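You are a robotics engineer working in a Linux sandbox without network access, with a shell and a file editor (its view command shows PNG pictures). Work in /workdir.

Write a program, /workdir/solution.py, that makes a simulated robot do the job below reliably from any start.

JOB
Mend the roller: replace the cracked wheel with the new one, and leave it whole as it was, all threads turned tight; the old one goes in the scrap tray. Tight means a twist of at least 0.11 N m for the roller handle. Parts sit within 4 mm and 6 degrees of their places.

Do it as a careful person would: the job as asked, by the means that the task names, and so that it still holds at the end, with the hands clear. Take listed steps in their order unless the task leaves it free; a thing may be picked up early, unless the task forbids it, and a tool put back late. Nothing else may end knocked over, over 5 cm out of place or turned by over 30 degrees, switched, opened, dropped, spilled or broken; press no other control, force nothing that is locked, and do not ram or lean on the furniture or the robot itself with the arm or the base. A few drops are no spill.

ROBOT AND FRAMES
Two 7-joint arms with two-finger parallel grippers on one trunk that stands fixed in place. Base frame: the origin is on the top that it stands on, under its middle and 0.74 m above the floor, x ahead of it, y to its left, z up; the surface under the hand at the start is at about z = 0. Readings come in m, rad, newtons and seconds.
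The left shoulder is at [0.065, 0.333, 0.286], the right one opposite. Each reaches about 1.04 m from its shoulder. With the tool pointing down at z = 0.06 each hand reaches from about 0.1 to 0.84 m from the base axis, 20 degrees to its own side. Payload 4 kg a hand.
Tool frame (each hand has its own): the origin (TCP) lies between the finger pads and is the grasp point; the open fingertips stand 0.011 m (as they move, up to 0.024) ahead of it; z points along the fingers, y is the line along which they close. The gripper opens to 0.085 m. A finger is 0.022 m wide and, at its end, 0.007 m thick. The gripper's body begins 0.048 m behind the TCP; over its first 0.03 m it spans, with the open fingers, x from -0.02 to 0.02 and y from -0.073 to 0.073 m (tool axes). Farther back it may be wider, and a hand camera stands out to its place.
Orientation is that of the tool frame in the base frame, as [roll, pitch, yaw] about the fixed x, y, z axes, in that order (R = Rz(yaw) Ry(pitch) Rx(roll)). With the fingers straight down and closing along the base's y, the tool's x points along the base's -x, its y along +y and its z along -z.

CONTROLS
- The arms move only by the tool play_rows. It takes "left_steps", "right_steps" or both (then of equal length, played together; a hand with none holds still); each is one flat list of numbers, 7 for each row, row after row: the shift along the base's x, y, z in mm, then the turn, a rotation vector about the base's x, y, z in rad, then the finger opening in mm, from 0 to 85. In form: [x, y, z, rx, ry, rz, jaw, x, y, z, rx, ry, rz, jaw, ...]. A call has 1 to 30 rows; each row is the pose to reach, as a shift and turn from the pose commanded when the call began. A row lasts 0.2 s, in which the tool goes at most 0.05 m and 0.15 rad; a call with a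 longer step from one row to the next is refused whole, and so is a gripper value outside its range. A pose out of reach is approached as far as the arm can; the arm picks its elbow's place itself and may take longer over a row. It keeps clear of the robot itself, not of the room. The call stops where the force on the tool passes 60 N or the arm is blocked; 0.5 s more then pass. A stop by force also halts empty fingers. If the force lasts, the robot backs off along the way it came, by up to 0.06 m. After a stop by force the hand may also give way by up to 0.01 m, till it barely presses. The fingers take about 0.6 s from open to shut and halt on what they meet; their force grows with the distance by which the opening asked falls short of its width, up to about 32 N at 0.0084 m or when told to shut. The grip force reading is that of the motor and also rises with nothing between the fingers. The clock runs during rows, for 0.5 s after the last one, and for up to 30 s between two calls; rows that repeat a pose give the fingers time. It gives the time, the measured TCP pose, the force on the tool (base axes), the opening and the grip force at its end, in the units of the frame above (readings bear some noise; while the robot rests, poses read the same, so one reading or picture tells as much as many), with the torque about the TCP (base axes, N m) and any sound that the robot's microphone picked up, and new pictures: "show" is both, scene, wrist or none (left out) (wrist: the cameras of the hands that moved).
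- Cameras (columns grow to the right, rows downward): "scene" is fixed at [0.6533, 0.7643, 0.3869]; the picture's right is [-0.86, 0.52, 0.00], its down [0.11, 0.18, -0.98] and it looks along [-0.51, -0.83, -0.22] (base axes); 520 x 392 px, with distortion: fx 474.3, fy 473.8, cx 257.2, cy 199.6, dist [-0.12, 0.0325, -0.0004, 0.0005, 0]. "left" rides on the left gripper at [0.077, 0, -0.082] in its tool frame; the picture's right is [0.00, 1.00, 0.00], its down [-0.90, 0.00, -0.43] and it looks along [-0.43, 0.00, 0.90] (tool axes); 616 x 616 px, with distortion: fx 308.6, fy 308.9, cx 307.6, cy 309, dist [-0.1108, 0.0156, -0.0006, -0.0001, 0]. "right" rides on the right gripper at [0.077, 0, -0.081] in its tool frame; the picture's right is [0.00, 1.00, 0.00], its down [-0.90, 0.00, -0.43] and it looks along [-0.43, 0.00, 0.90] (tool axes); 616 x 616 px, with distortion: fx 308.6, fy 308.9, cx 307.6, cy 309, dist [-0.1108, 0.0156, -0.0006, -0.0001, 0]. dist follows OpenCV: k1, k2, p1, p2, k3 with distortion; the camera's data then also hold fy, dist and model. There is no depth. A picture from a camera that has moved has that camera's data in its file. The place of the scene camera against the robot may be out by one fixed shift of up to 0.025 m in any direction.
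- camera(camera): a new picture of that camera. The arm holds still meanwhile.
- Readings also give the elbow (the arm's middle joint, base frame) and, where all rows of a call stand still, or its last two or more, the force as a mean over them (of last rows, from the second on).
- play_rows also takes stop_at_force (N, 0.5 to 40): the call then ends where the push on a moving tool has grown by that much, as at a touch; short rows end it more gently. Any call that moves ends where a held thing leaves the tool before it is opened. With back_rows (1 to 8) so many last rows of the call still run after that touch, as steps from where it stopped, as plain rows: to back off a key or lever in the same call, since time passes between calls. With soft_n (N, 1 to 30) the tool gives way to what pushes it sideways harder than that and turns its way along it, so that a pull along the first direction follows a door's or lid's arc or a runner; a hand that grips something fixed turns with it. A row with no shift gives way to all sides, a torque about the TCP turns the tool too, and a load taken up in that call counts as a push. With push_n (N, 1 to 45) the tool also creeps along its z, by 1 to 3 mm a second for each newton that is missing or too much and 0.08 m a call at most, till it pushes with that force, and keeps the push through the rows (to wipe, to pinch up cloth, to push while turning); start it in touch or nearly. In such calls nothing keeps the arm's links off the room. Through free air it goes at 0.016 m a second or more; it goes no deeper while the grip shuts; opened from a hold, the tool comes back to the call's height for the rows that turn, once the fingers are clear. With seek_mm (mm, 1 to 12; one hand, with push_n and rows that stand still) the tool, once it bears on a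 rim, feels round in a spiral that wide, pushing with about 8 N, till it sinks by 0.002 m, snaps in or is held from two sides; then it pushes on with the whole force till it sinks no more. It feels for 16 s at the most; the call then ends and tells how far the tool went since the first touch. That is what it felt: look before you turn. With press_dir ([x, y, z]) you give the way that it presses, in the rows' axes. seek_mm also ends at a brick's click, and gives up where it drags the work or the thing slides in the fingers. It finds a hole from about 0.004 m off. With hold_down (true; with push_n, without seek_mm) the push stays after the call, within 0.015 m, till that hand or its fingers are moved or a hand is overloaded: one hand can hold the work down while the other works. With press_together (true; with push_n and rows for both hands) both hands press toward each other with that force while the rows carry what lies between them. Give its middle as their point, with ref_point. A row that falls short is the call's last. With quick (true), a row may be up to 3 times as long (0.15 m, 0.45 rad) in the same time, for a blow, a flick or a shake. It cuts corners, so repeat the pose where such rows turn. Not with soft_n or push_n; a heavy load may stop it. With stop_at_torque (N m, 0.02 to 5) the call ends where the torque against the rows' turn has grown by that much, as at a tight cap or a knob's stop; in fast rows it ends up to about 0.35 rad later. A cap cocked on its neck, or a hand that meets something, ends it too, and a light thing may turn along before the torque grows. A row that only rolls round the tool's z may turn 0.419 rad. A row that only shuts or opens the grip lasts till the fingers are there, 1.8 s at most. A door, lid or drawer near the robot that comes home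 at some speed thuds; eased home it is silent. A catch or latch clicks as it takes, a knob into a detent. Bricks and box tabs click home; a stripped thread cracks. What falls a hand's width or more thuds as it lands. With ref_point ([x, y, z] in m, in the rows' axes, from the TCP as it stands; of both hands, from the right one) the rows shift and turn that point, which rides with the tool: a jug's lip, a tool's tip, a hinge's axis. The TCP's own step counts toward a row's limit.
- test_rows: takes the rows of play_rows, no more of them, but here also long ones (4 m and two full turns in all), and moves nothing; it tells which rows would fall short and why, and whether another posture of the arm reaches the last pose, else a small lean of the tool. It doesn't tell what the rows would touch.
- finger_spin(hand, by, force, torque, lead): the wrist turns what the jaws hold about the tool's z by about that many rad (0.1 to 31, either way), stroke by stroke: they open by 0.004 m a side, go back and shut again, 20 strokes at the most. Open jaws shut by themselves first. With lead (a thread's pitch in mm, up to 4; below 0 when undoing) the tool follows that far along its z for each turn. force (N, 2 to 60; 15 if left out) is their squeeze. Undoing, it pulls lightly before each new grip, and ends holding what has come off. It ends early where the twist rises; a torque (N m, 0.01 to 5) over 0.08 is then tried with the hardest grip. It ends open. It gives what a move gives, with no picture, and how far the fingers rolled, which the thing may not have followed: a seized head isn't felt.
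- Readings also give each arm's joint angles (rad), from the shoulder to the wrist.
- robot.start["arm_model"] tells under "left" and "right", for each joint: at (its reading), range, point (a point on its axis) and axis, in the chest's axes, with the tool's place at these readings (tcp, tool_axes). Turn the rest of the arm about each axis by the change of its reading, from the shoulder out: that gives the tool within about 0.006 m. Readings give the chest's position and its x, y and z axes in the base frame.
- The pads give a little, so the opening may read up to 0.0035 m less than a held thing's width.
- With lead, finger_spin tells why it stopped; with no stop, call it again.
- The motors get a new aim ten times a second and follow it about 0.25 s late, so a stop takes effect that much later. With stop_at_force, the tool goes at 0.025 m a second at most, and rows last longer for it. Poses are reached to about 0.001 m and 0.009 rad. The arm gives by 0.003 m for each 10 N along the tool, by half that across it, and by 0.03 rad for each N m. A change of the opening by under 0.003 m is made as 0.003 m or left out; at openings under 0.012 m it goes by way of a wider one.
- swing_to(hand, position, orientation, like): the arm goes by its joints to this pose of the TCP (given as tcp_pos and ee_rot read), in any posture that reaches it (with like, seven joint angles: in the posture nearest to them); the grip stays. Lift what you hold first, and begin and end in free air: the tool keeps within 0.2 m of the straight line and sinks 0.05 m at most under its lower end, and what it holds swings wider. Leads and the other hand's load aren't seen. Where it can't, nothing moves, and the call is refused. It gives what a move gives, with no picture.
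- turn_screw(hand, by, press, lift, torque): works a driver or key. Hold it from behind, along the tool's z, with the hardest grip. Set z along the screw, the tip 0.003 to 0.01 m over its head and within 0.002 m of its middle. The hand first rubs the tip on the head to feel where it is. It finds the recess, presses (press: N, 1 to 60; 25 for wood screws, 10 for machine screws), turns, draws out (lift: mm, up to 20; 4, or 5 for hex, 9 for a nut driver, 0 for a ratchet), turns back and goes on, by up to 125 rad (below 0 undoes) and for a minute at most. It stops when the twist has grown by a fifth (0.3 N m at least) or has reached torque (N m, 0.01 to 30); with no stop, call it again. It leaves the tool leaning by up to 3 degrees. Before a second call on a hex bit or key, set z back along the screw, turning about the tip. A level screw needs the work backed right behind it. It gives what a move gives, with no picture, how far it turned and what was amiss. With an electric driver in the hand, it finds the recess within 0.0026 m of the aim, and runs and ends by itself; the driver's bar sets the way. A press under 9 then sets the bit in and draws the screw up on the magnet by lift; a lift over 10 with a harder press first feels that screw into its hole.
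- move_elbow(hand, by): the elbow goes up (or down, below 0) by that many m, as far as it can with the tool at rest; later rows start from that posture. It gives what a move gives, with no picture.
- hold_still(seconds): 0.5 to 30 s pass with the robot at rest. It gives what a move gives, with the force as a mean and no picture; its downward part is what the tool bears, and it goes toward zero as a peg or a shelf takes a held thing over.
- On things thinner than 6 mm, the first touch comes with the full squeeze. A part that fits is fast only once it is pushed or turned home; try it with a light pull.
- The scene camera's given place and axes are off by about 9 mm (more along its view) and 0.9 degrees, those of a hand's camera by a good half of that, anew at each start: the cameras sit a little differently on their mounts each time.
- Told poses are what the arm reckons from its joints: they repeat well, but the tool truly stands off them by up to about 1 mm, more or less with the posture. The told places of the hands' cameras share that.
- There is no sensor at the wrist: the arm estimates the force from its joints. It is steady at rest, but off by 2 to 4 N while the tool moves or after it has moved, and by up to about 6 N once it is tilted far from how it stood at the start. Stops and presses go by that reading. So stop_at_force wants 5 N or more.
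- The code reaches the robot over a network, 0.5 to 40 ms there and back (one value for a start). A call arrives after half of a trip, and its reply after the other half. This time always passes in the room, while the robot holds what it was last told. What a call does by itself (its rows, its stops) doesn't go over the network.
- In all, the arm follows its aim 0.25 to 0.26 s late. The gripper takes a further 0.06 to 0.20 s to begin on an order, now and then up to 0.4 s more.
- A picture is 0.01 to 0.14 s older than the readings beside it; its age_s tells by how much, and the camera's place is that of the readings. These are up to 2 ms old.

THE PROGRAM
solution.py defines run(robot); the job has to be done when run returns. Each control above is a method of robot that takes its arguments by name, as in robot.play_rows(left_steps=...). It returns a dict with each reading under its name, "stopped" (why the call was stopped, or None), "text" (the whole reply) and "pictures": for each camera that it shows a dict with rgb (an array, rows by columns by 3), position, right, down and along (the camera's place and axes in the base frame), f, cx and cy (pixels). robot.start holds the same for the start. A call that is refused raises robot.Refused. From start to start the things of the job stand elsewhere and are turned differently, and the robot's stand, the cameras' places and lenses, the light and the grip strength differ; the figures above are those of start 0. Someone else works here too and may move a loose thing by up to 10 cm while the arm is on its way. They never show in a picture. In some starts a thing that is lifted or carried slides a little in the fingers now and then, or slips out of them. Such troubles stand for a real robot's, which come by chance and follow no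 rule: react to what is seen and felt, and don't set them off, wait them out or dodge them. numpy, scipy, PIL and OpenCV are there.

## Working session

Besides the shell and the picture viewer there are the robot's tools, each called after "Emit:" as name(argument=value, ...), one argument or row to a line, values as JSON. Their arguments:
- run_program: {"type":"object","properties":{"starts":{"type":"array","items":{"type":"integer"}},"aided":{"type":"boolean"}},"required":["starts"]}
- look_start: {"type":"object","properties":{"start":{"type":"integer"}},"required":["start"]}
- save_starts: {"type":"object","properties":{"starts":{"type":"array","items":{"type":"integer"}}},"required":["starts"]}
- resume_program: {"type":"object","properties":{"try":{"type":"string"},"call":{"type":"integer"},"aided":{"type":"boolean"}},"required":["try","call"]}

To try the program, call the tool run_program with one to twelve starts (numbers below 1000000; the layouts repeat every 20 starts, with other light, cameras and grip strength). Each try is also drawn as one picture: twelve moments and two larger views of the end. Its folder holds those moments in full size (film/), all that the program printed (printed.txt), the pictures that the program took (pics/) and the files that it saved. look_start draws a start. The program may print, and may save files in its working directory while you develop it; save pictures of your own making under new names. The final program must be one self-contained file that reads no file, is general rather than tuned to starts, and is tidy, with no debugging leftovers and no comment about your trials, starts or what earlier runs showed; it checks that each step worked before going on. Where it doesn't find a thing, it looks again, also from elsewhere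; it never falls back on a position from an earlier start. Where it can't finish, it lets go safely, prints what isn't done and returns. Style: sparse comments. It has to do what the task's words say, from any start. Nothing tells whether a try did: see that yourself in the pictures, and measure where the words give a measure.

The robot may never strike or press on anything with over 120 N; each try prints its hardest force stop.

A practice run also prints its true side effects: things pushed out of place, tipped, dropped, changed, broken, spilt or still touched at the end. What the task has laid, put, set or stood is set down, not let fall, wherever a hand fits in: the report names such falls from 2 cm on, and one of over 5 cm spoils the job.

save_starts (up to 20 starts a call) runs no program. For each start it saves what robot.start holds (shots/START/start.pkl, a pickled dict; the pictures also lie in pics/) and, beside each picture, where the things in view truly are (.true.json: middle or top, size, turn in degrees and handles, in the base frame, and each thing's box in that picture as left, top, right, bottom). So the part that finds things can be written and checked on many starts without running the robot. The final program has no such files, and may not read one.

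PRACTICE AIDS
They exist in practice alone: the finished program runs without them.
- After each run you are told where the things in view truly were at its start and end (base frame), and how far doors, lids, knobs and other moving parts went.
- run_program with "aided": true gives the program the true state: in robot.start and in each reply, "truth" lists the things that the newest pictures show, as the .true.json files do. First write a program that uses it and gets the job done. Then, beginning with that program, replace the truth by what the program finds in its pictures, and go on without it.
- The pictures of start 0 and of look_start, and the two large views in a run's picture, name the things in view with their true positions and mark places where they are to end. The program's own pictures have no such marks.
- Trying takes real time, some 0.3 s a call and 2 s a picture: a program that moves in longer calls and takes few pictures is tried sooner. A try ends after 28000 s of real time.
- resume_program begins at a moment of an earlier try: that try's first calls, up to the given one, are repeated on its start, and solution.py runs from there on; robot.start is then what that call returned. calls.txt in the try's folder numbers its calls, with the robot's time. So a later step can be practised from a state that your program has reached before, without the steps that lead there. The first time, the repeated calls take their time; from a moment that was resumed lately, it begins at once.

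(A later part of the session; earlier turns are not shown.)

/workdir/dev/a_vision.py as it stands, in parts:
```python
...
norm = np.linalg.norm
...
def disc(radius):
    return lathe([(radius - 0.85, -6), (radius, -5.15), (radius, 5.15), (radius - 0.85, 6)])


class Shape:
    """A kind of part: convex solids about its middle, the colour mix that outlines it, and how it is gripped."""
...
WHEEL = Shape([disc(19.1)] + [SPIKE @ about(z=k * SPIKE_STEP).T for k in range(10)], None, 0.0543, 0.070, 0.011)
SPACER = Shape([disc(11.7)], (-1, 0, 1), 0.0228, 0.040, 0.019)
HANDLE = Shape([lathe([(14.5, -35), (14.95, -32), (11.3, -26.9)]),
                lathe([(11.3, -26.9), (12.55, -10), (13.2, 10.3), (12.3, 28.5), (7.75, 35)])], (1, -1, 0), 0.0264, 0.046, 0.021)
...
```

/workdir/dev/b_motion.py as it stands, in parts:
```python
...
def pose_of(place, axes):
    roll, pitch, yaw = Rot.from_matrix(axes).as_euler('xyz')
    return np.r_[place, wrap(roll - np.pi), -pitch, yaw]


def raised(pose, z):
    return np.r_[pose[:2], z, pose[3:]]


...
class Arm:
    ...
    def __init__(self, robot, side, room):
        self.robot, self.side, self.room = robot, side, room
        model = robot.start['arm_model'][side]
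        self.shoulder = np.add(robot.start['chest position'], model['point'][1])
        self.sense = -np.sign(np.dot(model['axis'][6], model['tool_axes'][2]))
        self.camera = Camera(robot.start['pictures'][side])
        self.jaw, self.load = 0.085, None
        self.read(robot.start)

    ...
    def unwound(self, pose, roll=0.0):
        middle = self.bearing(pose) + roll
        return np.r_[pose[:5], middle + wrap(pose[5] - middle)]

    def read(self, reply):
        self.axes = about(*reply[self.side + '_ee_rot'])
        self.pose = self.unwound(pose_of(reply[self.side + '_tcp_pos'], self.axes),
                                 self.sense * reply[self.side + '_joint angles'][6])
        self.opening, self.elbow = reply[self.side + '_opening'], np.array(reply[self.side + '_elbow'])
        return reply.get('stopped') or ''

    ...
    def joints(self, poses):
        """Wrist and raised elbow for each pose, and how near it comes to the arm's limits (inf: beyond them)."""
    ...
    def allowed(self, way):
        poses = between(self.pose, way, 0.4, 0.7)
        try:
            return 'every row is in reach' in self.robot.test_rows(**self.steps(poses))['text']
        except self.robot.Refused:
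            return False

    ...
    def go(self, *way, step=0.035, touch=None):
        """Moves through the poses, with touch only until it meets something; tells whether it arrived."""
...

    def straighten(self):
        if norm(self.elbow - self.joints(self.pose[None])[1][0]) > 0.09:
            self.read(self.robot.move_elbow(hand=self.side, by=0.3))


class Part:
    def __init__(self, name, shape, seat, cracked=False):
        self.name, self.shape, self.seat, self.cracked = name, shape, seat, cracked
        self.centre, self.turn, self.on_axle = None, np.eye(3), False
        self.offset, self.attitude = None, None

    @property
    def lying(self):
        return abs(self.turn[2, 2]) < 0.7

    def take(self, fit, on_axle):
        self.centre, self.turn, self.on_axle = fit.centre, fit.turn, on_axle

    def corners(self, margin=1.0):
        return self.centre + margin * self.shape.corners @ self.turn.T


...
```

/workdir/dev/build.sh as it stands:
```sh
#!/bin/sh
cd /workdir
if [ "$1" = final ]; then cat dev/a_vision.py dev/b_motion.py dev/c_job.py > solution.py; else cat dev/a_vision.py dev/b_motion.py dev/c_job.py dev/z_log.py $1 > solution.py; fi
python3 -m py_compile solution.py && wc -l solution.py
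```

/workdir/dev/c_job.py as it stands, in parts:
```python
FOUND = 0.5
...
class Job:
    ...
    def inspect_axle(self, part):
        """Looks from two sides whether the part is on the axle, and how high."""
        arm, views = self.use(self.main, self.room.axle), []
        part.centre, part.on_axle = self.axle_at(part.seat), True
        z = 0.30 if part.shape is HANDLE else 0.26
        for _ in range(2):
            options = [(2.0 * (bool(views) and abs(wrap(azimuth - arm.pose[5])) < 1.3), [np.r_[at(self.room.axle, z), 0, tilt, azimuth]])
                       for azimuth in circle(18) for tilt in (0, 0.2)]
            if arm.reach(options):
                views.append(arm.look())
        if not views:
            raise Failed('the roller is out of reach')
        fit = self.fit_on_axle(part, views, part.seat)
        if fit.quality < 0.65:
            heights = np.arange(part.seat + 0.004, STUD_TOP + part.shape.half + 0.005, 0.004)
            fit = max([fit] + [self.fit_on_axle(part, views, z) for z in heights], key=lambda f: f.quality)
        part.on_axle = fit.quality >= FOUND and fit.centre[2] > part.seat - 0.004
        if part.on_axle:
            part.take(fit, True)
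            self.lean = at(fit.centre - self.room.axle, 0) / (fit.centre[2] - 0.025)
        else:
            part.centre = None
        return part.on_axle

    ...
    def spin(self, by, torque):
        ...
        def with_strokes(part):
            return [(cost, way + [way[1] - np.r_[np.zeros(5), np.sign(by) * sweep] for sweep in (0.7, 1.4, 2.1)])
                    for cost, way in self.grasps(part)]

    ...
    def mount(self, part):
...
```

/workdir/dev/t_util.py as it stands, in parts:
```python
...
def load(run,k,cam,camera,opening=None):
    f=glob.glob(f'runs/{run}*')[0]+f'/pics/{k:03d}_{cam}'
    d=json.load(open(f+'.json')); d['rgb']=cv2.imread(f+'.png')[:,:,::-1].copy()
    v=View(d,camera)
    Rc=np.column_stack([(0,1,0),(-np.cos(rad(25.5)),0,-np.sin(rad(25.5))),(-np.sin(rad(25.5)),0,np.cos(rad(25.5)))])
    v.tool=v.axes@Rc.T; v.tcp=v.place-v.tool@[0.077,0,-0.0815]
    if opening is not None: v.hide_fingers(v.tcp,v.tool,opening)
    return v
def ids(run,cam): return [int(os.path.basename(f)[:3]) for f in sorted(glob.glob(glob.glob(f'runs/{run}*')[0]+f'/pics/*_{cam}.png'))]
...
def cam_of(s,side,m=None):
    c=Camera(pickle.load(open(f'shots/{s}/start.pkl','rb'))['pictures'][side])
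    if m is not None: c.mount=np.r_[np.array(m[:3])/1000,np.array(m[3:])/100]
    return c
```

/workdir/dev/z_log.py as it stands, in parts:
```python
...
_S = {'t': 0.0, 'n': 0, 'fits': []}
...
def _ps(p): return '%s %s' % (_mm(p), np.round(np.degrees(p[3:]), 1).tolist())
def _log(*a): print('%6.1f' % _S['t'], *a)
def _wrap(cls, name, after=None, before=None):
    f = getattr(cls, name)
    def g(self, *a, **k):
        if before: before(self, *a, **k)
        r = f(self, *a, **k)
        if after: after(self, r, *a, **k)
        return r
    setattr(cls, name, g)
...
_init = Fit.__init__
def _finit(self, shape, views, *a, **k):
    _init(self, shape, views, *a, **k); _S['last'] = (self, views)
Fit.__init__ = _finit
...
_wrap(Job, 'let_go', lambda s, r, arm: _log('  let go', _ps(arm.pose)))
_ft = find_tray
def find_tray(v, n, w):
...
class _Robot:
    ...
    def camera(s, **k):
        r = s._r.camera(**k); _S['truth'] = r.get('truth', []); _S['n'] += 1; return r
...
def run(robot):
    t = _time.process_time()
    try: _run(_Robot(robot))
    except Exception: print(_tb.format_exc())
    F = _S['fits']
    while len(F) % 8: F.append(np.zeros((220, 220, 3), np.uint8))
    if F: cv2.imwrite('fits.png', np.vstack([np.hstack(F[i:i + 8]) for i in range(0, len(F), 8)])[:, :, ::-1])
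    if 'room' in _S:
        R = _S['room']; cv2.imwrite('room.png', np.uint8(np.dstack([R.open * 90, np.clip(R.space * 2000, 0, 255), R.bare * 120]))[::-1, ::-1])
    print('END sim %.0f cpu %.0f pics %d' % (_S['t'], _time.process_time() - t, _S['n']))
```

View /workdir/tmp/m.png

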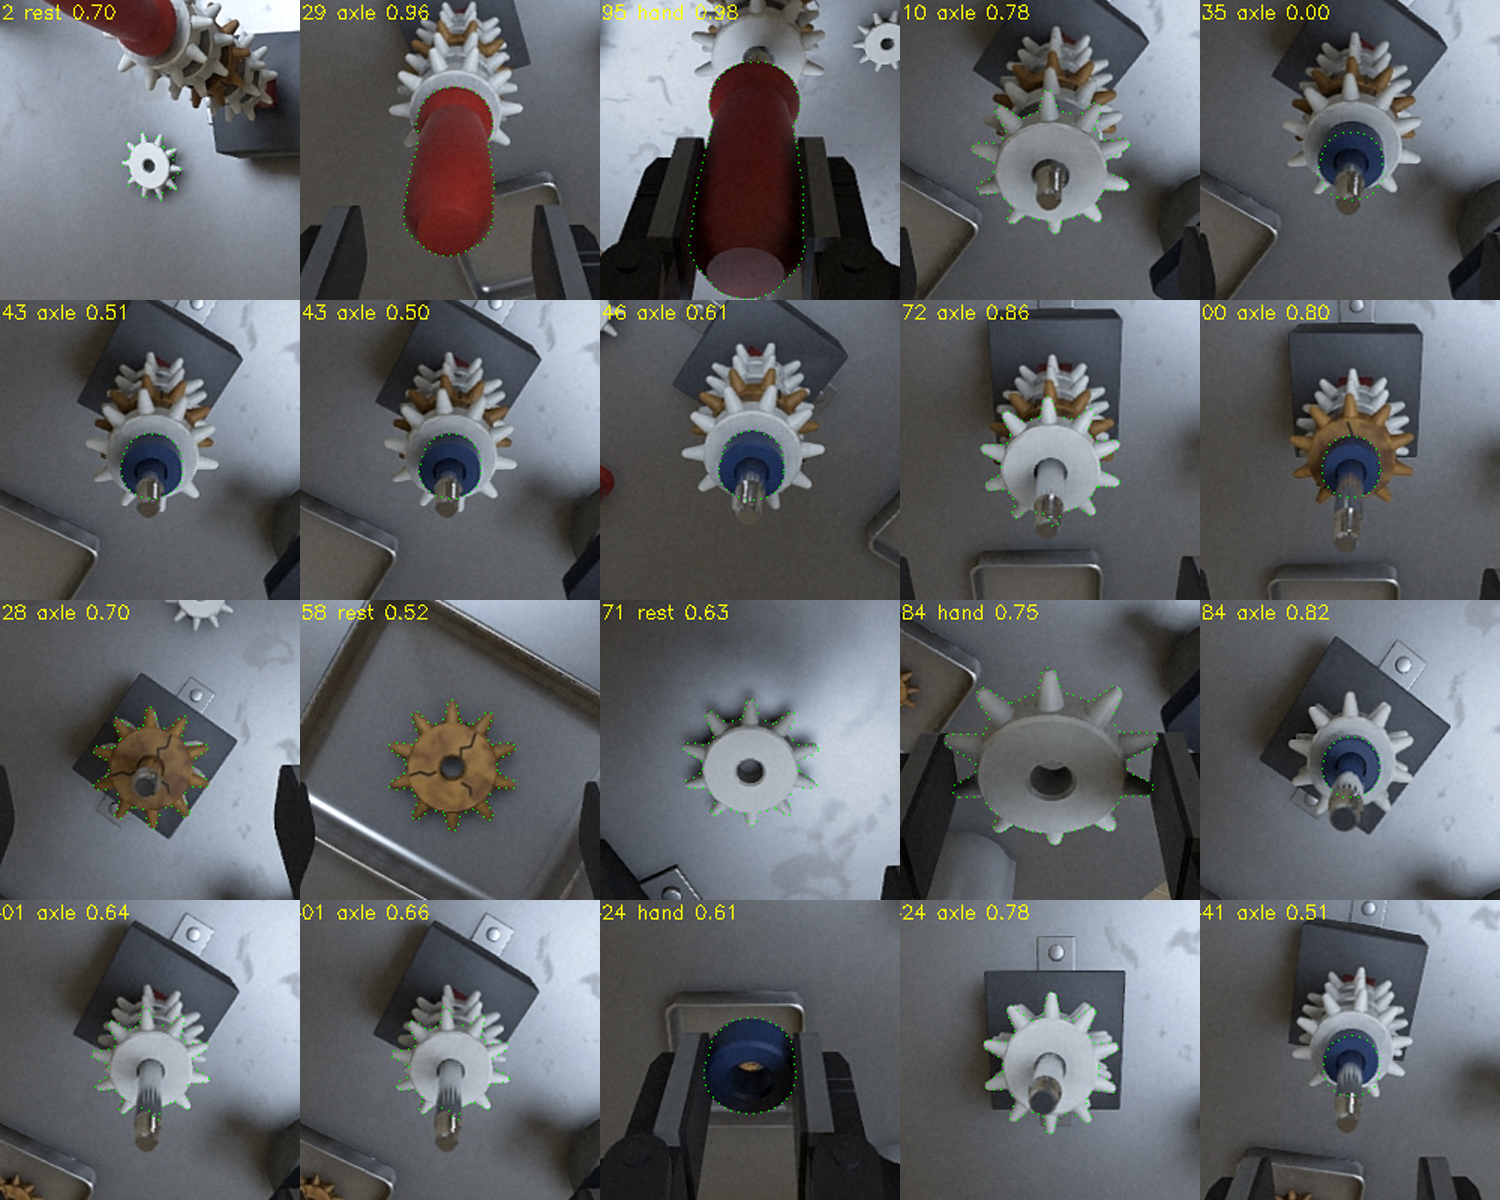

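```bash
cd /workdir; awk '{print $4}' runs/007_start3/calls.txt | sort | uniq -c; grep -n "elbow" runs/007_start3/calls.txt | head; cat > dev/t4.py <<'E'
exec(open('dev/t_util.py').read())
cam=cam_of(3,'left',[5.77, -2.59, 2.44, 0.43, 0.44, 0.4])
for k in ids('007','left'):
    v=load('007',k,'left',cam); print(k,(v.tcp*1000).round().astype(int).tolist(),end='; ')
E
python3 dev/t4.py
```

```text
     56 camera
      2 finger_spin
      2 move_elbow
    281 play_rows
     81 test_rows
195:195 363.9 s move_elbow
265:265 444.7 s move_elbow
0 [368, 79, 363]; 7 [226, -9, 361]; 11 [214, -45, 331]; 16 [214, -45, 305]; 22 [214, -46, 305]; 26 [198, -48, 271]; 31 [197, -49, 270]; 36 [197, -49, 281]; 41 [263, -120, 321]; 46 [197, -49, 286]; 64 [198, -48, 286]; 76 [197, -49, 279]; 80 [359, -99, 268]; 89 [197, -48, 247]; 102 [104, -178, 251]; 111 [197, -49, 248]; 117 [197, -49, 261]; 122 [197, -49, 259]; 126 [197, -48, 248]; 139 [359, 14, 250]; 148 [198, -48, 248]; 161 [359, -210, 251]; 169 [197, -48, 247]; 182 [392, 127, 250]; 191 [194, -44, 248]; 204 [193, 217, 282]; 208 [224, 171, 250]; 214 [223, 171, 102]; 227 [237, -166, 99]; 240 [169, -8, 248]; 251 [198, -49, 260]; 256 [197, -48, 260]; 260 [392, 127, 101]; 273 [196, 3, 252]; 286 [197, -48, 260]; 290 [197, -48, 261]; 296 [197, -49, 248]; 310 [197, -47, 261]; 314 [197, -49, 260]; 318 [197, -48, 247]; 333 [197, -49, 260]; 337 [197, -49, 260]; 341 [196, -48, 248]; 356 [197, -48, 260]; 360 [198, -48, 260]; 364 [197, -49, 247]; 379 [198, -48, 260]; 383 [197, -49, 261]; 387 [196, -48, 247]; 401 [197, -49, 260]; 406 [197, -48, 260]; 410 [197, -48, 247]; 424 [197, -48, 260]; 428 [198, -49, 260]; 432 [197, -48, 247]; 447 [197, -48, 260]; 451 [197, -49, 260]; 
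```

```bash
cd /workdir; python3 - <<'E'
s=open('dev/a_vision.py').read()
s=s.replace("SPACER = Shape([disc(11.7)], (-1, 0, 1)","SPACER = Shape([disc(11.7)], (-1.7, 0, 1)")
open('dev/a_vision.py','w').write(s)
s=open('dev/b_motion.py').read()
s=s.replace('''        self.sense = -np.sign(np.dot(model['axis'][6], model['tool_axes'][2]))
''','''        self.sense = -np.sign(np.dot(model['axis'][6], model['tool_axes'][2]))
        self.swivel = np.sign(model['axis'][0][2])
''')
s=s.replace('''        self.pose = self.unwound(pose_of(reply[self.side + '_tcp_pos'], self.axes),
                                 self.sense * reply[self.side + '_joint angles'][6])
''','''        self.angles = reply[self.side + '_joint angles']
        self.pose = self.unwound(pose_of(reply[self.side + '_tcp_pos'], self.axes), self.sense * self.angles[6])
''')
a=s.index("    def straighten(self):"); b=s.index("class Part:")
s=s[:a]+'''    def straighten(self):
        """Brings an elbow that has wandered sideways back over the line from shoulder to wrist."""
        high = raised(self.pose, max(self.pose[2], 0.34))
        if norm(self.elbow - self.joints(self.pose[None])[1][0]) < 0.1 and abs(self.angles[0]) < 2.0:
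            return
        if not (self.allowed([high]) and self.go(high)):
            self.read(self.robot.move_elbow(hand=self.side, by=0.3))
            return
        bearing = self.bearing(self.pose)
        like = [self.swivel * bearing, self.angles[1], 0, self.angles[3], 0, self.angles[5], self.sense * (self.pose[5] - bearing)]
        try:
            self.read(self.robot.swing_to(hand=self.side, position=self.pose[:3].tolist(), like=[float(a) for a in like],
                                          orientation=Rot.from_matrix(self.axes).as_euler('xyz').tolist()))
        except self.robot.Refused:
            pass


'''+s[b:]
open('dev/b_motion.py','w').write(s)
s=open('dev/c_job.py').read()
s=s.replace("for sweep in (0.7, 1.4, 2.1)","for sweep in (0.6, 1.2, 1.8, 2.4, 3.1)")
s=s.replace("        if fit.quality < 0.65:\n            heights","        if fit.quality < FOUND:\n            heights")
open('dev/c_job.py','w').write(s)
s=open('dev/z_log.py').read()
s=s.replace("""    _init(self, shape, views, *a, **k); _S['last'] = (self, views)""","""    mounts = [v.camera.mount.copy() for v in views]
    _init(self, shape, views, *a, **k); _S['last'] = (self, views)
    _S.setdefault('dump', []).append(dict(t=_S['t'], shape=[WHEEL, SPACER, HANDLE].index(shape), a=a, k=k, truth=_S.get('truth', []), centre=self.centre.copy(), q=self.quality,
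        views=[(v.place, cv2.imencode('.png', v.usable)[1], m, v.camera.balance) for v, m in zip(views, mounts)]))""")
s=s.replace("    F = _S['fits']\n","    import pickle; pickle.dump(_S.get('dump', []), open('dump.pkl', 'wb'))\n    F = _S['fits']\n")
s=s.replace("_ft = find_tray","_wrap(Arm, 'straighten', lambda s, r: s._q0 is s._q or _log('  straightened', np.round(s._q0, 1), np.round(s._q, 1), _ps(s.pose)), lambda s: setattr(s, '_q0', s._q))\n_ft = find_tray")
open('dev/z_log.py','w').write(s)
import pickle
d=pickle.load(open('shots/0/start.pkl','rb'))
for k in ('left','right'): print(d['arm_model'][k]['axis'][0])
E
dev/build.sh
```

```text
[0.0, 0.0, -1.0]
[0.0, 0.0, 1.0]
1401 solution.py
```

Emit:
run_program(
  starts=[0,6,15,17],
  aided=true,
)

```text
start 0: the program ran to its end; ended at 39 s after 31 calls; force stops 0; side effects: none; picture: runs/008_start0/film.png
truly, at the start (base frame, m): wheel middle [0.2, 0.052, 0.09], turned 180.0 degrees; spacer middle [0.2, 0.052, 0.102], turned 180.0 degrees; wheel middle [0.2, 0.052, 0.114], turned 180.0 degrees; spacer middle [0.2, 0.052, 0.126], turned 180.0 degrees; wheel middle [0.293, -0.047, 0.006], turned 76.0 degrees; spacer middle [0.2, 0.052, 0.149], turned 180.0 degrees; wheel middle [0.2, 0.052, 0.161], turned 180.0 degrees; spacer middle [0.2, 0.052, 0.173], turned 180.0 degrees; wheel middle [0.2, 0.052, 0.185], turned 180.0 degrees; roller handle middle [0.2, 0.052, 0.229], turned 180.0 degrees; cracked wheel middle [0.2, 0.052, 0.138], turned 180.0 degrees; scrap tray top [0.42, 0.032, 0.004], turned 180.0 degrees; dough roller axle middle [0.2, 0.052, 0.107], turned 180.0 degrees; scrap tray middle [0.42, 0.032, 0.013], turned 180.0 degrees
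truly, at the end (base frame, m): wheel middle [0.2, 0.052, 0.09], turned 180.0 degrees; spacer middle [0.2, 0.052, 0.102], turned 180.0 degrees; wheel middle [0.2, 0.052, 0.114], turned 180.0 degrees; spacer middle [0.2, 0.052, 0.126], turned 180.0 degrees; wheel middle [0.293, -0.047, 0.006], turned 76.0 degrees; spacer middle [0.2, 0.052, 0.149], turned 180.0 degrees; wheel middle [0.2, 0.052, 0.161], turned 180.0 degrees; spacer middle [0.2, 0.052, 0.173], turned 180.0 degrees; wheel middle [0.2, 0.052, 0.185], turned 180.0 degrees; roller handle middle [0.2, 0.052, 0.229], turned 180.0 degrees; cracked wheel middle [0.2, 0.052, 0.138], turned 180.0 degrees; scrap tray top [0.42, 0.032, 0.004], turned 180.0 degrees; dough roller axle middle [0.2, 0.052, 0.107], turned 180.0 degrees
   0.0 MEASURE_ROLLER []
   3.5   reach l 114 c=0.87 [478.5, 406.0, 419.6] [-0.2, 0.1, -127.7] q=[0.4, 0.4, 1.0, 1.2, -0.3, 1.7, 2.7]
   6.5   reach r 168 c=0.82 [226.7, 2.1, 361.4] [-0.1, 15.0, 120.2] q=[0.8, 0.1, -0.1, 1.7, -0.2, 1.3, 1.2]
   7.2   roller False right [200.0, 48.0, 229.0] [0.0, 0.0, 0.0, 0.0, 0.0, 0.0] 
  10.3   reach l 168 c=0.12 [273.3, 170.0, 400.6] [0.1, 14.7, -89.9] q=[1.0, -0.3, 0.5, 1.8, -0.1, 1.4, 1.0]
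  18.2   reach r 168 c=0.57 [259.9, -404.3, 400.6] [-0.4, 15.1, -29.8] q=[-0.0, -0.4, 0.1, 1.9, 0.2, 1.4, -0.4]
  23.3   reach l 192 c=0.13 [318.7, 359.7, 401.0] [-0.1, 15.2, -29.6] q=[0.6, -0.4, 0.6, 1.8, 0.1, 1.4, 0.5]
  27.0   reach r 192 c=0.04 [317.5, -307.2, 400.8] [-0.2, 15.1, -29.9] q=[-0.0, -0.3, -0.2, 1.8, 0.1, 1.4, -0.7]
  32.7   reach l 168 c=0.44 [261.5, 403.9, 401.3] [0.3, 15.0, 29.8] q=[0.1, -0.4, 0.2, 1.9, 0.2, 1.4, -0.5]
  38.6   reach r 168 c=0.12 [226.0, -145.4, 400.9] [-0.1, 14.7, 29.8] q=[0.4, -0.4, -0.3, 1.8, -0.1, 1.4, -0.2]
Stopped: the roller was not found. Not done: find the roller and the parts.
  39.3 WITHDRAW []
END sim 39 cpu 10 pics 7

start 6: the program ran to its end; ended at 43 s after 34 calls; force stops 0; side effects: none; picture: runs/008_start6/film.png
truly, at the start (base frame, m): wheel middle [0.5, -0.052, 0.09], turned 0.0 degrees; wheel middle [0.5, -0.052, 0.114], turned 0.0 degrees; wheel middle [0.732, -0.018, 0.006], turned 19.0 degrees; wheel middle [0.5, -0.052, 0.161], turned 0.0 degrees; wheel middle [0.5, -0.052, 0.185], turned 0.0 degrees; roller handle middle [0.5, -0.052, 0.229], turned 0.0 degrees; cracked wheel middle [0.5, -0.052, 0.138], turned 0.0 degrees; scrap tray top [0.28, -0.032, 0.004], turned 0.0 degrees; dough roller axle middle [0.5, -0.052, 0.107], turned 0.0 degrees; scrap tray middle [0.28, -0.032, 0.013], turned 0.0 degrees
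truly, at the end (base frame, m): wheel middle [0.5, -0.052, 0.09], turned 0.0 degrees; spacer middle [0.5, -0.052, 0.102], turned 0.0 degrees; wheel middle [0.5, -0.052, 0.114], turned 0.0 degrees; wheel middle [0.732, -0.018, 0.006], turned 19.0 degrees; wheel middle [0.5, -0.052, 0.161], turned 0.0 degrees; wheel middle [0.5, -0.052, 0.185], turned 0.0 degrees; roller handle middle [0.5, -0.052, 0.229], turned 0.0 degrees; cracked wheel middle [0.5, -0.052, 0.138], turned 0.0 degrees; scrap tray top [0.28, -0.032, 0.004], turned 0.0 degrees; scrap tray middle [0.28, -0.032, 0.013], turned 0.0 degrees; dough roller axle middle [0.5, -0.052, 0.107], turned 0.0 degrees
   0.0 MEASURE_ROLLER []
   4.0   reach l 114 c=0.78 [362.7, 444.6, 420.7] [-0.1, 0.2, -117.5] q=[-0.0, 0.0, 0.3, 1.5, -0.0, 1.7, 2.4]
   8.6   reach r 192 c=0.87 [479.6, -102.2, 361.3] [-0.1, 14.8, 60.0] q=[-0.2, 0.3, -0.8, 1.4, 0.1, 1.3, 0.4]
   9.3   roller False right [506.0, -56.0, 229.0] [0.0, 0.0, 0.0, 0.0, 0.0, 0.0] 
  12.6   reach l 168 c=0.11 [271.2, 172.3, 400.4] [0.1, 14.7, -89.9] q=[0.2, -0.2, -0.1, 1.8, -0.3, 1.5, 1.3]
  13.3 MEASURE_ROLLER []
  17.1   reach r 168 c=1.06 [719.6, -116.7, 350.0] [0.2, 30.3, 29.9] q=[-0.0, 0.6, -0.5, 1.1, 0.3, 1.0, 0.1]
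  17.8   roller False right [818.0, -78.0, 229.0] [0.0, 0.0, 0.0, 0.0, 0.0, 0.0] 
  22.3   reach r 168 c=0.44 [252.1, -404.2, 400.5] [0.1, 14.9, -30.2] q=[-0.4, -0.5, -0.1, 1.9, 0.0, 1.4, -0.2]
  27.1   reach l 192 c=0.13 [316.3, 361.6, 400.4] [-0.0, 14.8, -30.0] q=[-0.1, -0.3, 0.1, 1.8, -0.1, 1.4, 0.8]
  30.8   reach r 192 c=0.04 [310.9, -307.6, 400.8] [-0.2, 14.9, -29.8] q=[-0.4, -0.3, -0.5, 1.8, -0.0, 1.4, -0.5]
  36.0   reach l 168 c=0.44 [259.2, 405.4, 401.2] [-0.1, 15.1, 30.2] q=[-0.5, -0.4, -0.1, 1.9, -0.0, 1.4, -0.1]
  42.3   reach r 168 c=0.12 [219.4, -145.2, 401.1] [-0.1, 15.2, 30.0] q=[-0.0, -0.4, -0.5, 1.8, -0.2, 1.4, 0.0]
Stopped: the roller was not found. Not done: find the roller and the parts.
  43.0 WITHDRAW []
END sim 43 cpu 9 pics 8

start 15: the program ran to its end; ended at 24 s after 35 calls; force stops 0; side effects: none; picture: runs/008_start15/film.png
truly, at the start (base frame, m): wheel middle [0.198, 0.3, 0.09], turned -90.0 degrees; wheel middle [0.198, 0.3, 0.114], turned -90.0 degrees; wheel middle [0.318, 0.268, 0.006], turned 131.0 degrees; wheel middle [0.198, 0.3, 0.161], turned -90.0 degrees; wheel middle [0.198, 0.3, 0.185], turned -90.0 degrees; roller handle middle [0.198, 0.3, 0.229], turned -90.0 degrees; cracked wheel middle [0.198, 0.3, 0.138], turned -90.0 degrees; scrap tray top [0.218, 0.52, 0.004], turned -90.0 degrees; dough roller axle middle [0.198, 0.3, 0.107], turned -90.0 degrees
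truly, at the end (base frame, m): wheel middle [0.198, 0.3, 0.09], turned -90.0 degrees; wheel middle [0.198, 0.3, 0.114], turned -90.0 degrees; wheel middle [0.318, 0.268, 0.006], turned 131.0 degrees; wheel middle [0.198, 0.3, 0.161], turned -90.0 degrees; wheel middle [0.198, 0.3, 0.185], turned -90.0 degrees; roller handle middle [0.198, 0.3, 0.229], turned -90.0 degrees; cracked wheel middle [0.198, 0.3, 0.138], turned -90.0 degrees; scrap tray top [0.218, 0.52, 0.004], turned -90.0 degrees; dough roller axle middle [0.198, 0.3, 0.107], turned -90.0 degrees; scrap tray middle [0.218, 0.52, 0.013], turned -90.0 degrees
 and 2.793 rad; another posture of the arm reaches the last pose)
   4.5   not allowed [239.3, 165.2, 400.9] [0.0, 15.0, -60.0] left hand would fall short: row 7, 8, 9, 10 (row 7: joint 6, 7 at its end (1 is at the shoulder); short by 0.026 m and 1.937 rad; another posture of the arm reaches the last pose)
   4.5   not allowed [188.9, 119.2, 418.0] [0.0, 0.0, -0.0] left hand would fall short: row 6, 7, 8 (row 6: joint 6, 7 at its end (1 is at the shoulder); short by 0.053 m and 2.775 rad; another posture of the arm reaches the last pose)
   4.5   not allowed [199.2, 157.7, 418.0] [0.0, 0.0, -30.0] left hand would fall short: row 7, 8, 9, 10 (row 7: joint 6, 7 at its end (1 is at the shoulder); short by 0.03 m and 2.217 rad; another posture of the arm reaches the last pose)
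   4.5   not allowed [199.2, 80.7, 418.0] [0.0, 0.0, 30.0] left hand would fall short: row 7 (row 7: joint 6, 7 at its end (1 is at the shoulder); short by 0.068 m and 3.438 rad; another posture of the arm reaches the last pose)
   4.5   not allowed [219.9, 92.6, 400.9] [0.0, 15.0, 30.0] left hand would fall short: row 7 (row 7: joint 6, 7 at its end (1 is at the shoulder); short by 0.066 m and 3.403 rad; another posture of the arm reaches the last pose)
   4.5   not allowed [227.4, 185.9, 418.0] [0.0, 0.0, -60.0] left hand would fall short: row 7, 8, 9, 10 (row 7: joint 6, 7 at its end (1 is at the shoulder); short by 0.023 m and 1.78 rad; another posture of the arm reaches the last pose)
   4.5   not allowed [265.9, 172.3, 400.9] [0.0, 15.0, -90.0] left hand would fall short: row 6, 7, 8, 9, 10 (row 6: joint 6, 7 at its end (1 is at the shoulder); short by 0.025 m and 1.798 rad; another posture of the arm reaches the last pose)
   4.5   not allowed [265.9, 196.2, 418.0] [0.0, 0.0, -90.0] left hand would fall short: row 6, 7, 8, 9, 10 (row 6: joint 6, 7 at its end (1 is at the shoulder); short by 0.023 m and 1.728 rad; another posture of the arm reaches the last pose)
  11.7   reach l 168 c=0.66 [227.2, 51.7, 418.0] [0.1, -0.1, 60.3] q=[-0.9, -0.3, -1.6, 1.4, -0.3, 1.7, -1.7]
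  12.4   reach r 168 NONE
  17.4   reach l 192 c=0.09 [311.3, 308.2, 400.9] [0.1, 14.8, 30.0] q=[-0.4, -0.3, -0.4, 1.8, 0.0, 1.4, -0.6]
  18.1   reach r 192 NONE
  23.5   reach l 168 c=0.36 [252.8, 405.1, 400.3] [0.1, 15.1, 29.9] q=[-0.3, -0.5, -0.0, 1.9, 0.0, 1.4, -0.2]
  24.2   reach r 168 NONE
Stopped: the roller was not found. Not done: find the roller and the parts.
  24.2 WITHDRAW []
END sim 24 cpu 10 pics 3

start 17: the program ran to its end; ended at 119 s after 134 calls; force stops 0; side effects: docker axle tipped; docker axle was pushed out of place; picture: runs/008_start17/film.png
truly, at the start (base frame, m): wheel middle [0.198, -0.05, 0.09], turned -90.0 degrees; wheel middle [0.198, -0.05, 0.114], turned -90.0 degrees; wheel middle [0.081, -0.083, 0.006], turned 43.0 degrees; spacer middle [0.198, -0.05, 0.149], turned -90.0 degrees; wheel middle [0.198, -0.05, 0.161], turned -90.0 degrees; spacer middle [0.198, -0.05, 0.173], turned -90.0 degrees; wheel middle [0.198, -0.05, 0.185], turned -90.0 degrees; roller handle middle [0.198, -0.05, 0.229], turned -90.0 degrees; cracked wheel middle [0.198, -0.05, 0.138], turned -90.0 degrees; scrap tray top [0.218, 0.17, 0.004], turned -90.0 degrees; dough roller axle middle [0.198, -0.05, 0.107], turned -90.0 degrees; leaflet middle [0.513, -0.376, 0.133], turned -101.0 degrees; scrap tray middle [0.218, 0.17, 0.013], turned -90.0 degrees
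truly, at the end (base frame, m): wheel middle [0.672, 0.151, 0.027], turned 5.0 degrees; wheel middle [0.669, 0.174, 0.027], turned 7.0 degrees; wheel middle [0.081, -0.083, 0.006], turned 43.0 degrees; wheel middle [0.663, 0.224, 0.027], turned 5.0 degrees; wheel middle [0.66, 0.248, 0.028], turned -173.0 degrees; roller handle middle [0.654, 0.289, 0.028], turned -173.0 degrees; cracked wheel middle [0.666, 0.199, 0.027], turned 4.0 degrees; scrap tray top [0.218, 0.17, 0.004], turned -90.0 degrees; dough roller axle middle [0.67, 0.166, 0.027], turned 7.0 degrees; leaflet middle [0.513, -0.376, 0.133], turned -101.0 degrees
m reaches the last pose)
 113.8   not allowed [199.8, -274.5, 265.4] [0.0, 0.0, -60.0] left hand would fall short: row 3, 4, 5 (row 3: the arm would meet the other arm; short by 0.048 m and 0.0 rad; another posture of the arm reaches the last pose)
 113.8   not allowed [215.7, -274.4, 265.3] [0.0, 0.4, -60.0] left hand would fall short: row 3, 4, 5 (row 3: the arm would meet the other arm; short by 0.034 m and 0.0 rad; another posture of the arm reaches the last pose)
 113.8   not allowed [215.7, -290.4, 265.3] [0.0, 0.4, -60.0] left hand would fall short: row 3, 4, 5 (row 3: the arm would meet the other arm; short by 0.043 m and 0.0 rad; another posture of the arm reaches the last pose)
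 113.8   not allowed [199.8, -258.5, 265.4] [0.0, 0.0, -60.0] left hand would fall short: row 3, 4, 5 (row 3: the arm would meet the other arm; short by 0.035 m and 0.0 rad; another posture of the arm reaches the last pose)
 113.8   not allowed [215.8, -274.5, 265.4] [0.0, 0.0, -60.0] left hand would fall short: row 3, 4, 5 (row 3: the arm would meet the other arm; short by 0.034 m and 0.0 rad; another posture of the arm reaches the last pose)
 113.8   not allowed [200.0, -274.4, 265.3] [0.0, 0.4, -30.0] left hand would fall short: row 3, 4, 5 (row 3: the arm would meet the other arm; short by 0.048 m and 0.052 rad; another posture of the arm reaches the last pose)
 113.8   not allowed [199.6, -258.2, 265.3] [0.0, 0.4, -90.0] left hand would fall short: row 3, 4, 5 (row 3: the arm would meet the other arm; short by 0.032 m and 0.035 rad; another posture of the arm reaches the last pose)
 113.8   not allowed [215.6, -290.2, 265.3] [0.0, 0.4, -90.0] left hand would fall short: row 3, 4, 5 (row 3: the arm would meet the other arm; short by 0.041 m and 0.052 rad; another posture of the arm reaches the last pose)
 113.8   not allowed [199.6, -274.3, 265.4] [0.0, 0.0, -90.0] left hand would fall short: row 3, 4, 5 (row 3: the arm would meet the other arm; short by 0.046 m and 0.052 rad; another posture of the arm reaches the last pose)
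 113.8   reach l 336 NONE
 116.1   ! l stopped in row 5 (left hand): the force on the tool changed by as much as was asked; the commanded pose now lies on the row's line, as far along as the tool got [] [599.3, 13.6, 252.0] [-0.2, 0.5, -60.3] o=26.0 f [-1.1, -0.9, -1.2]
 117.6   ! l  ['heard: thud'] [599.3, 13.6, 252.1] [-0.2, 0.5, -60.3] o=42.9 f [-0.8, -0.9, 0.5]
 117.6   let go [599.3, 13.6, 252.1] [-0.2, 0.5, -60.3]
END sim 119 cpu 16 pics 21
```

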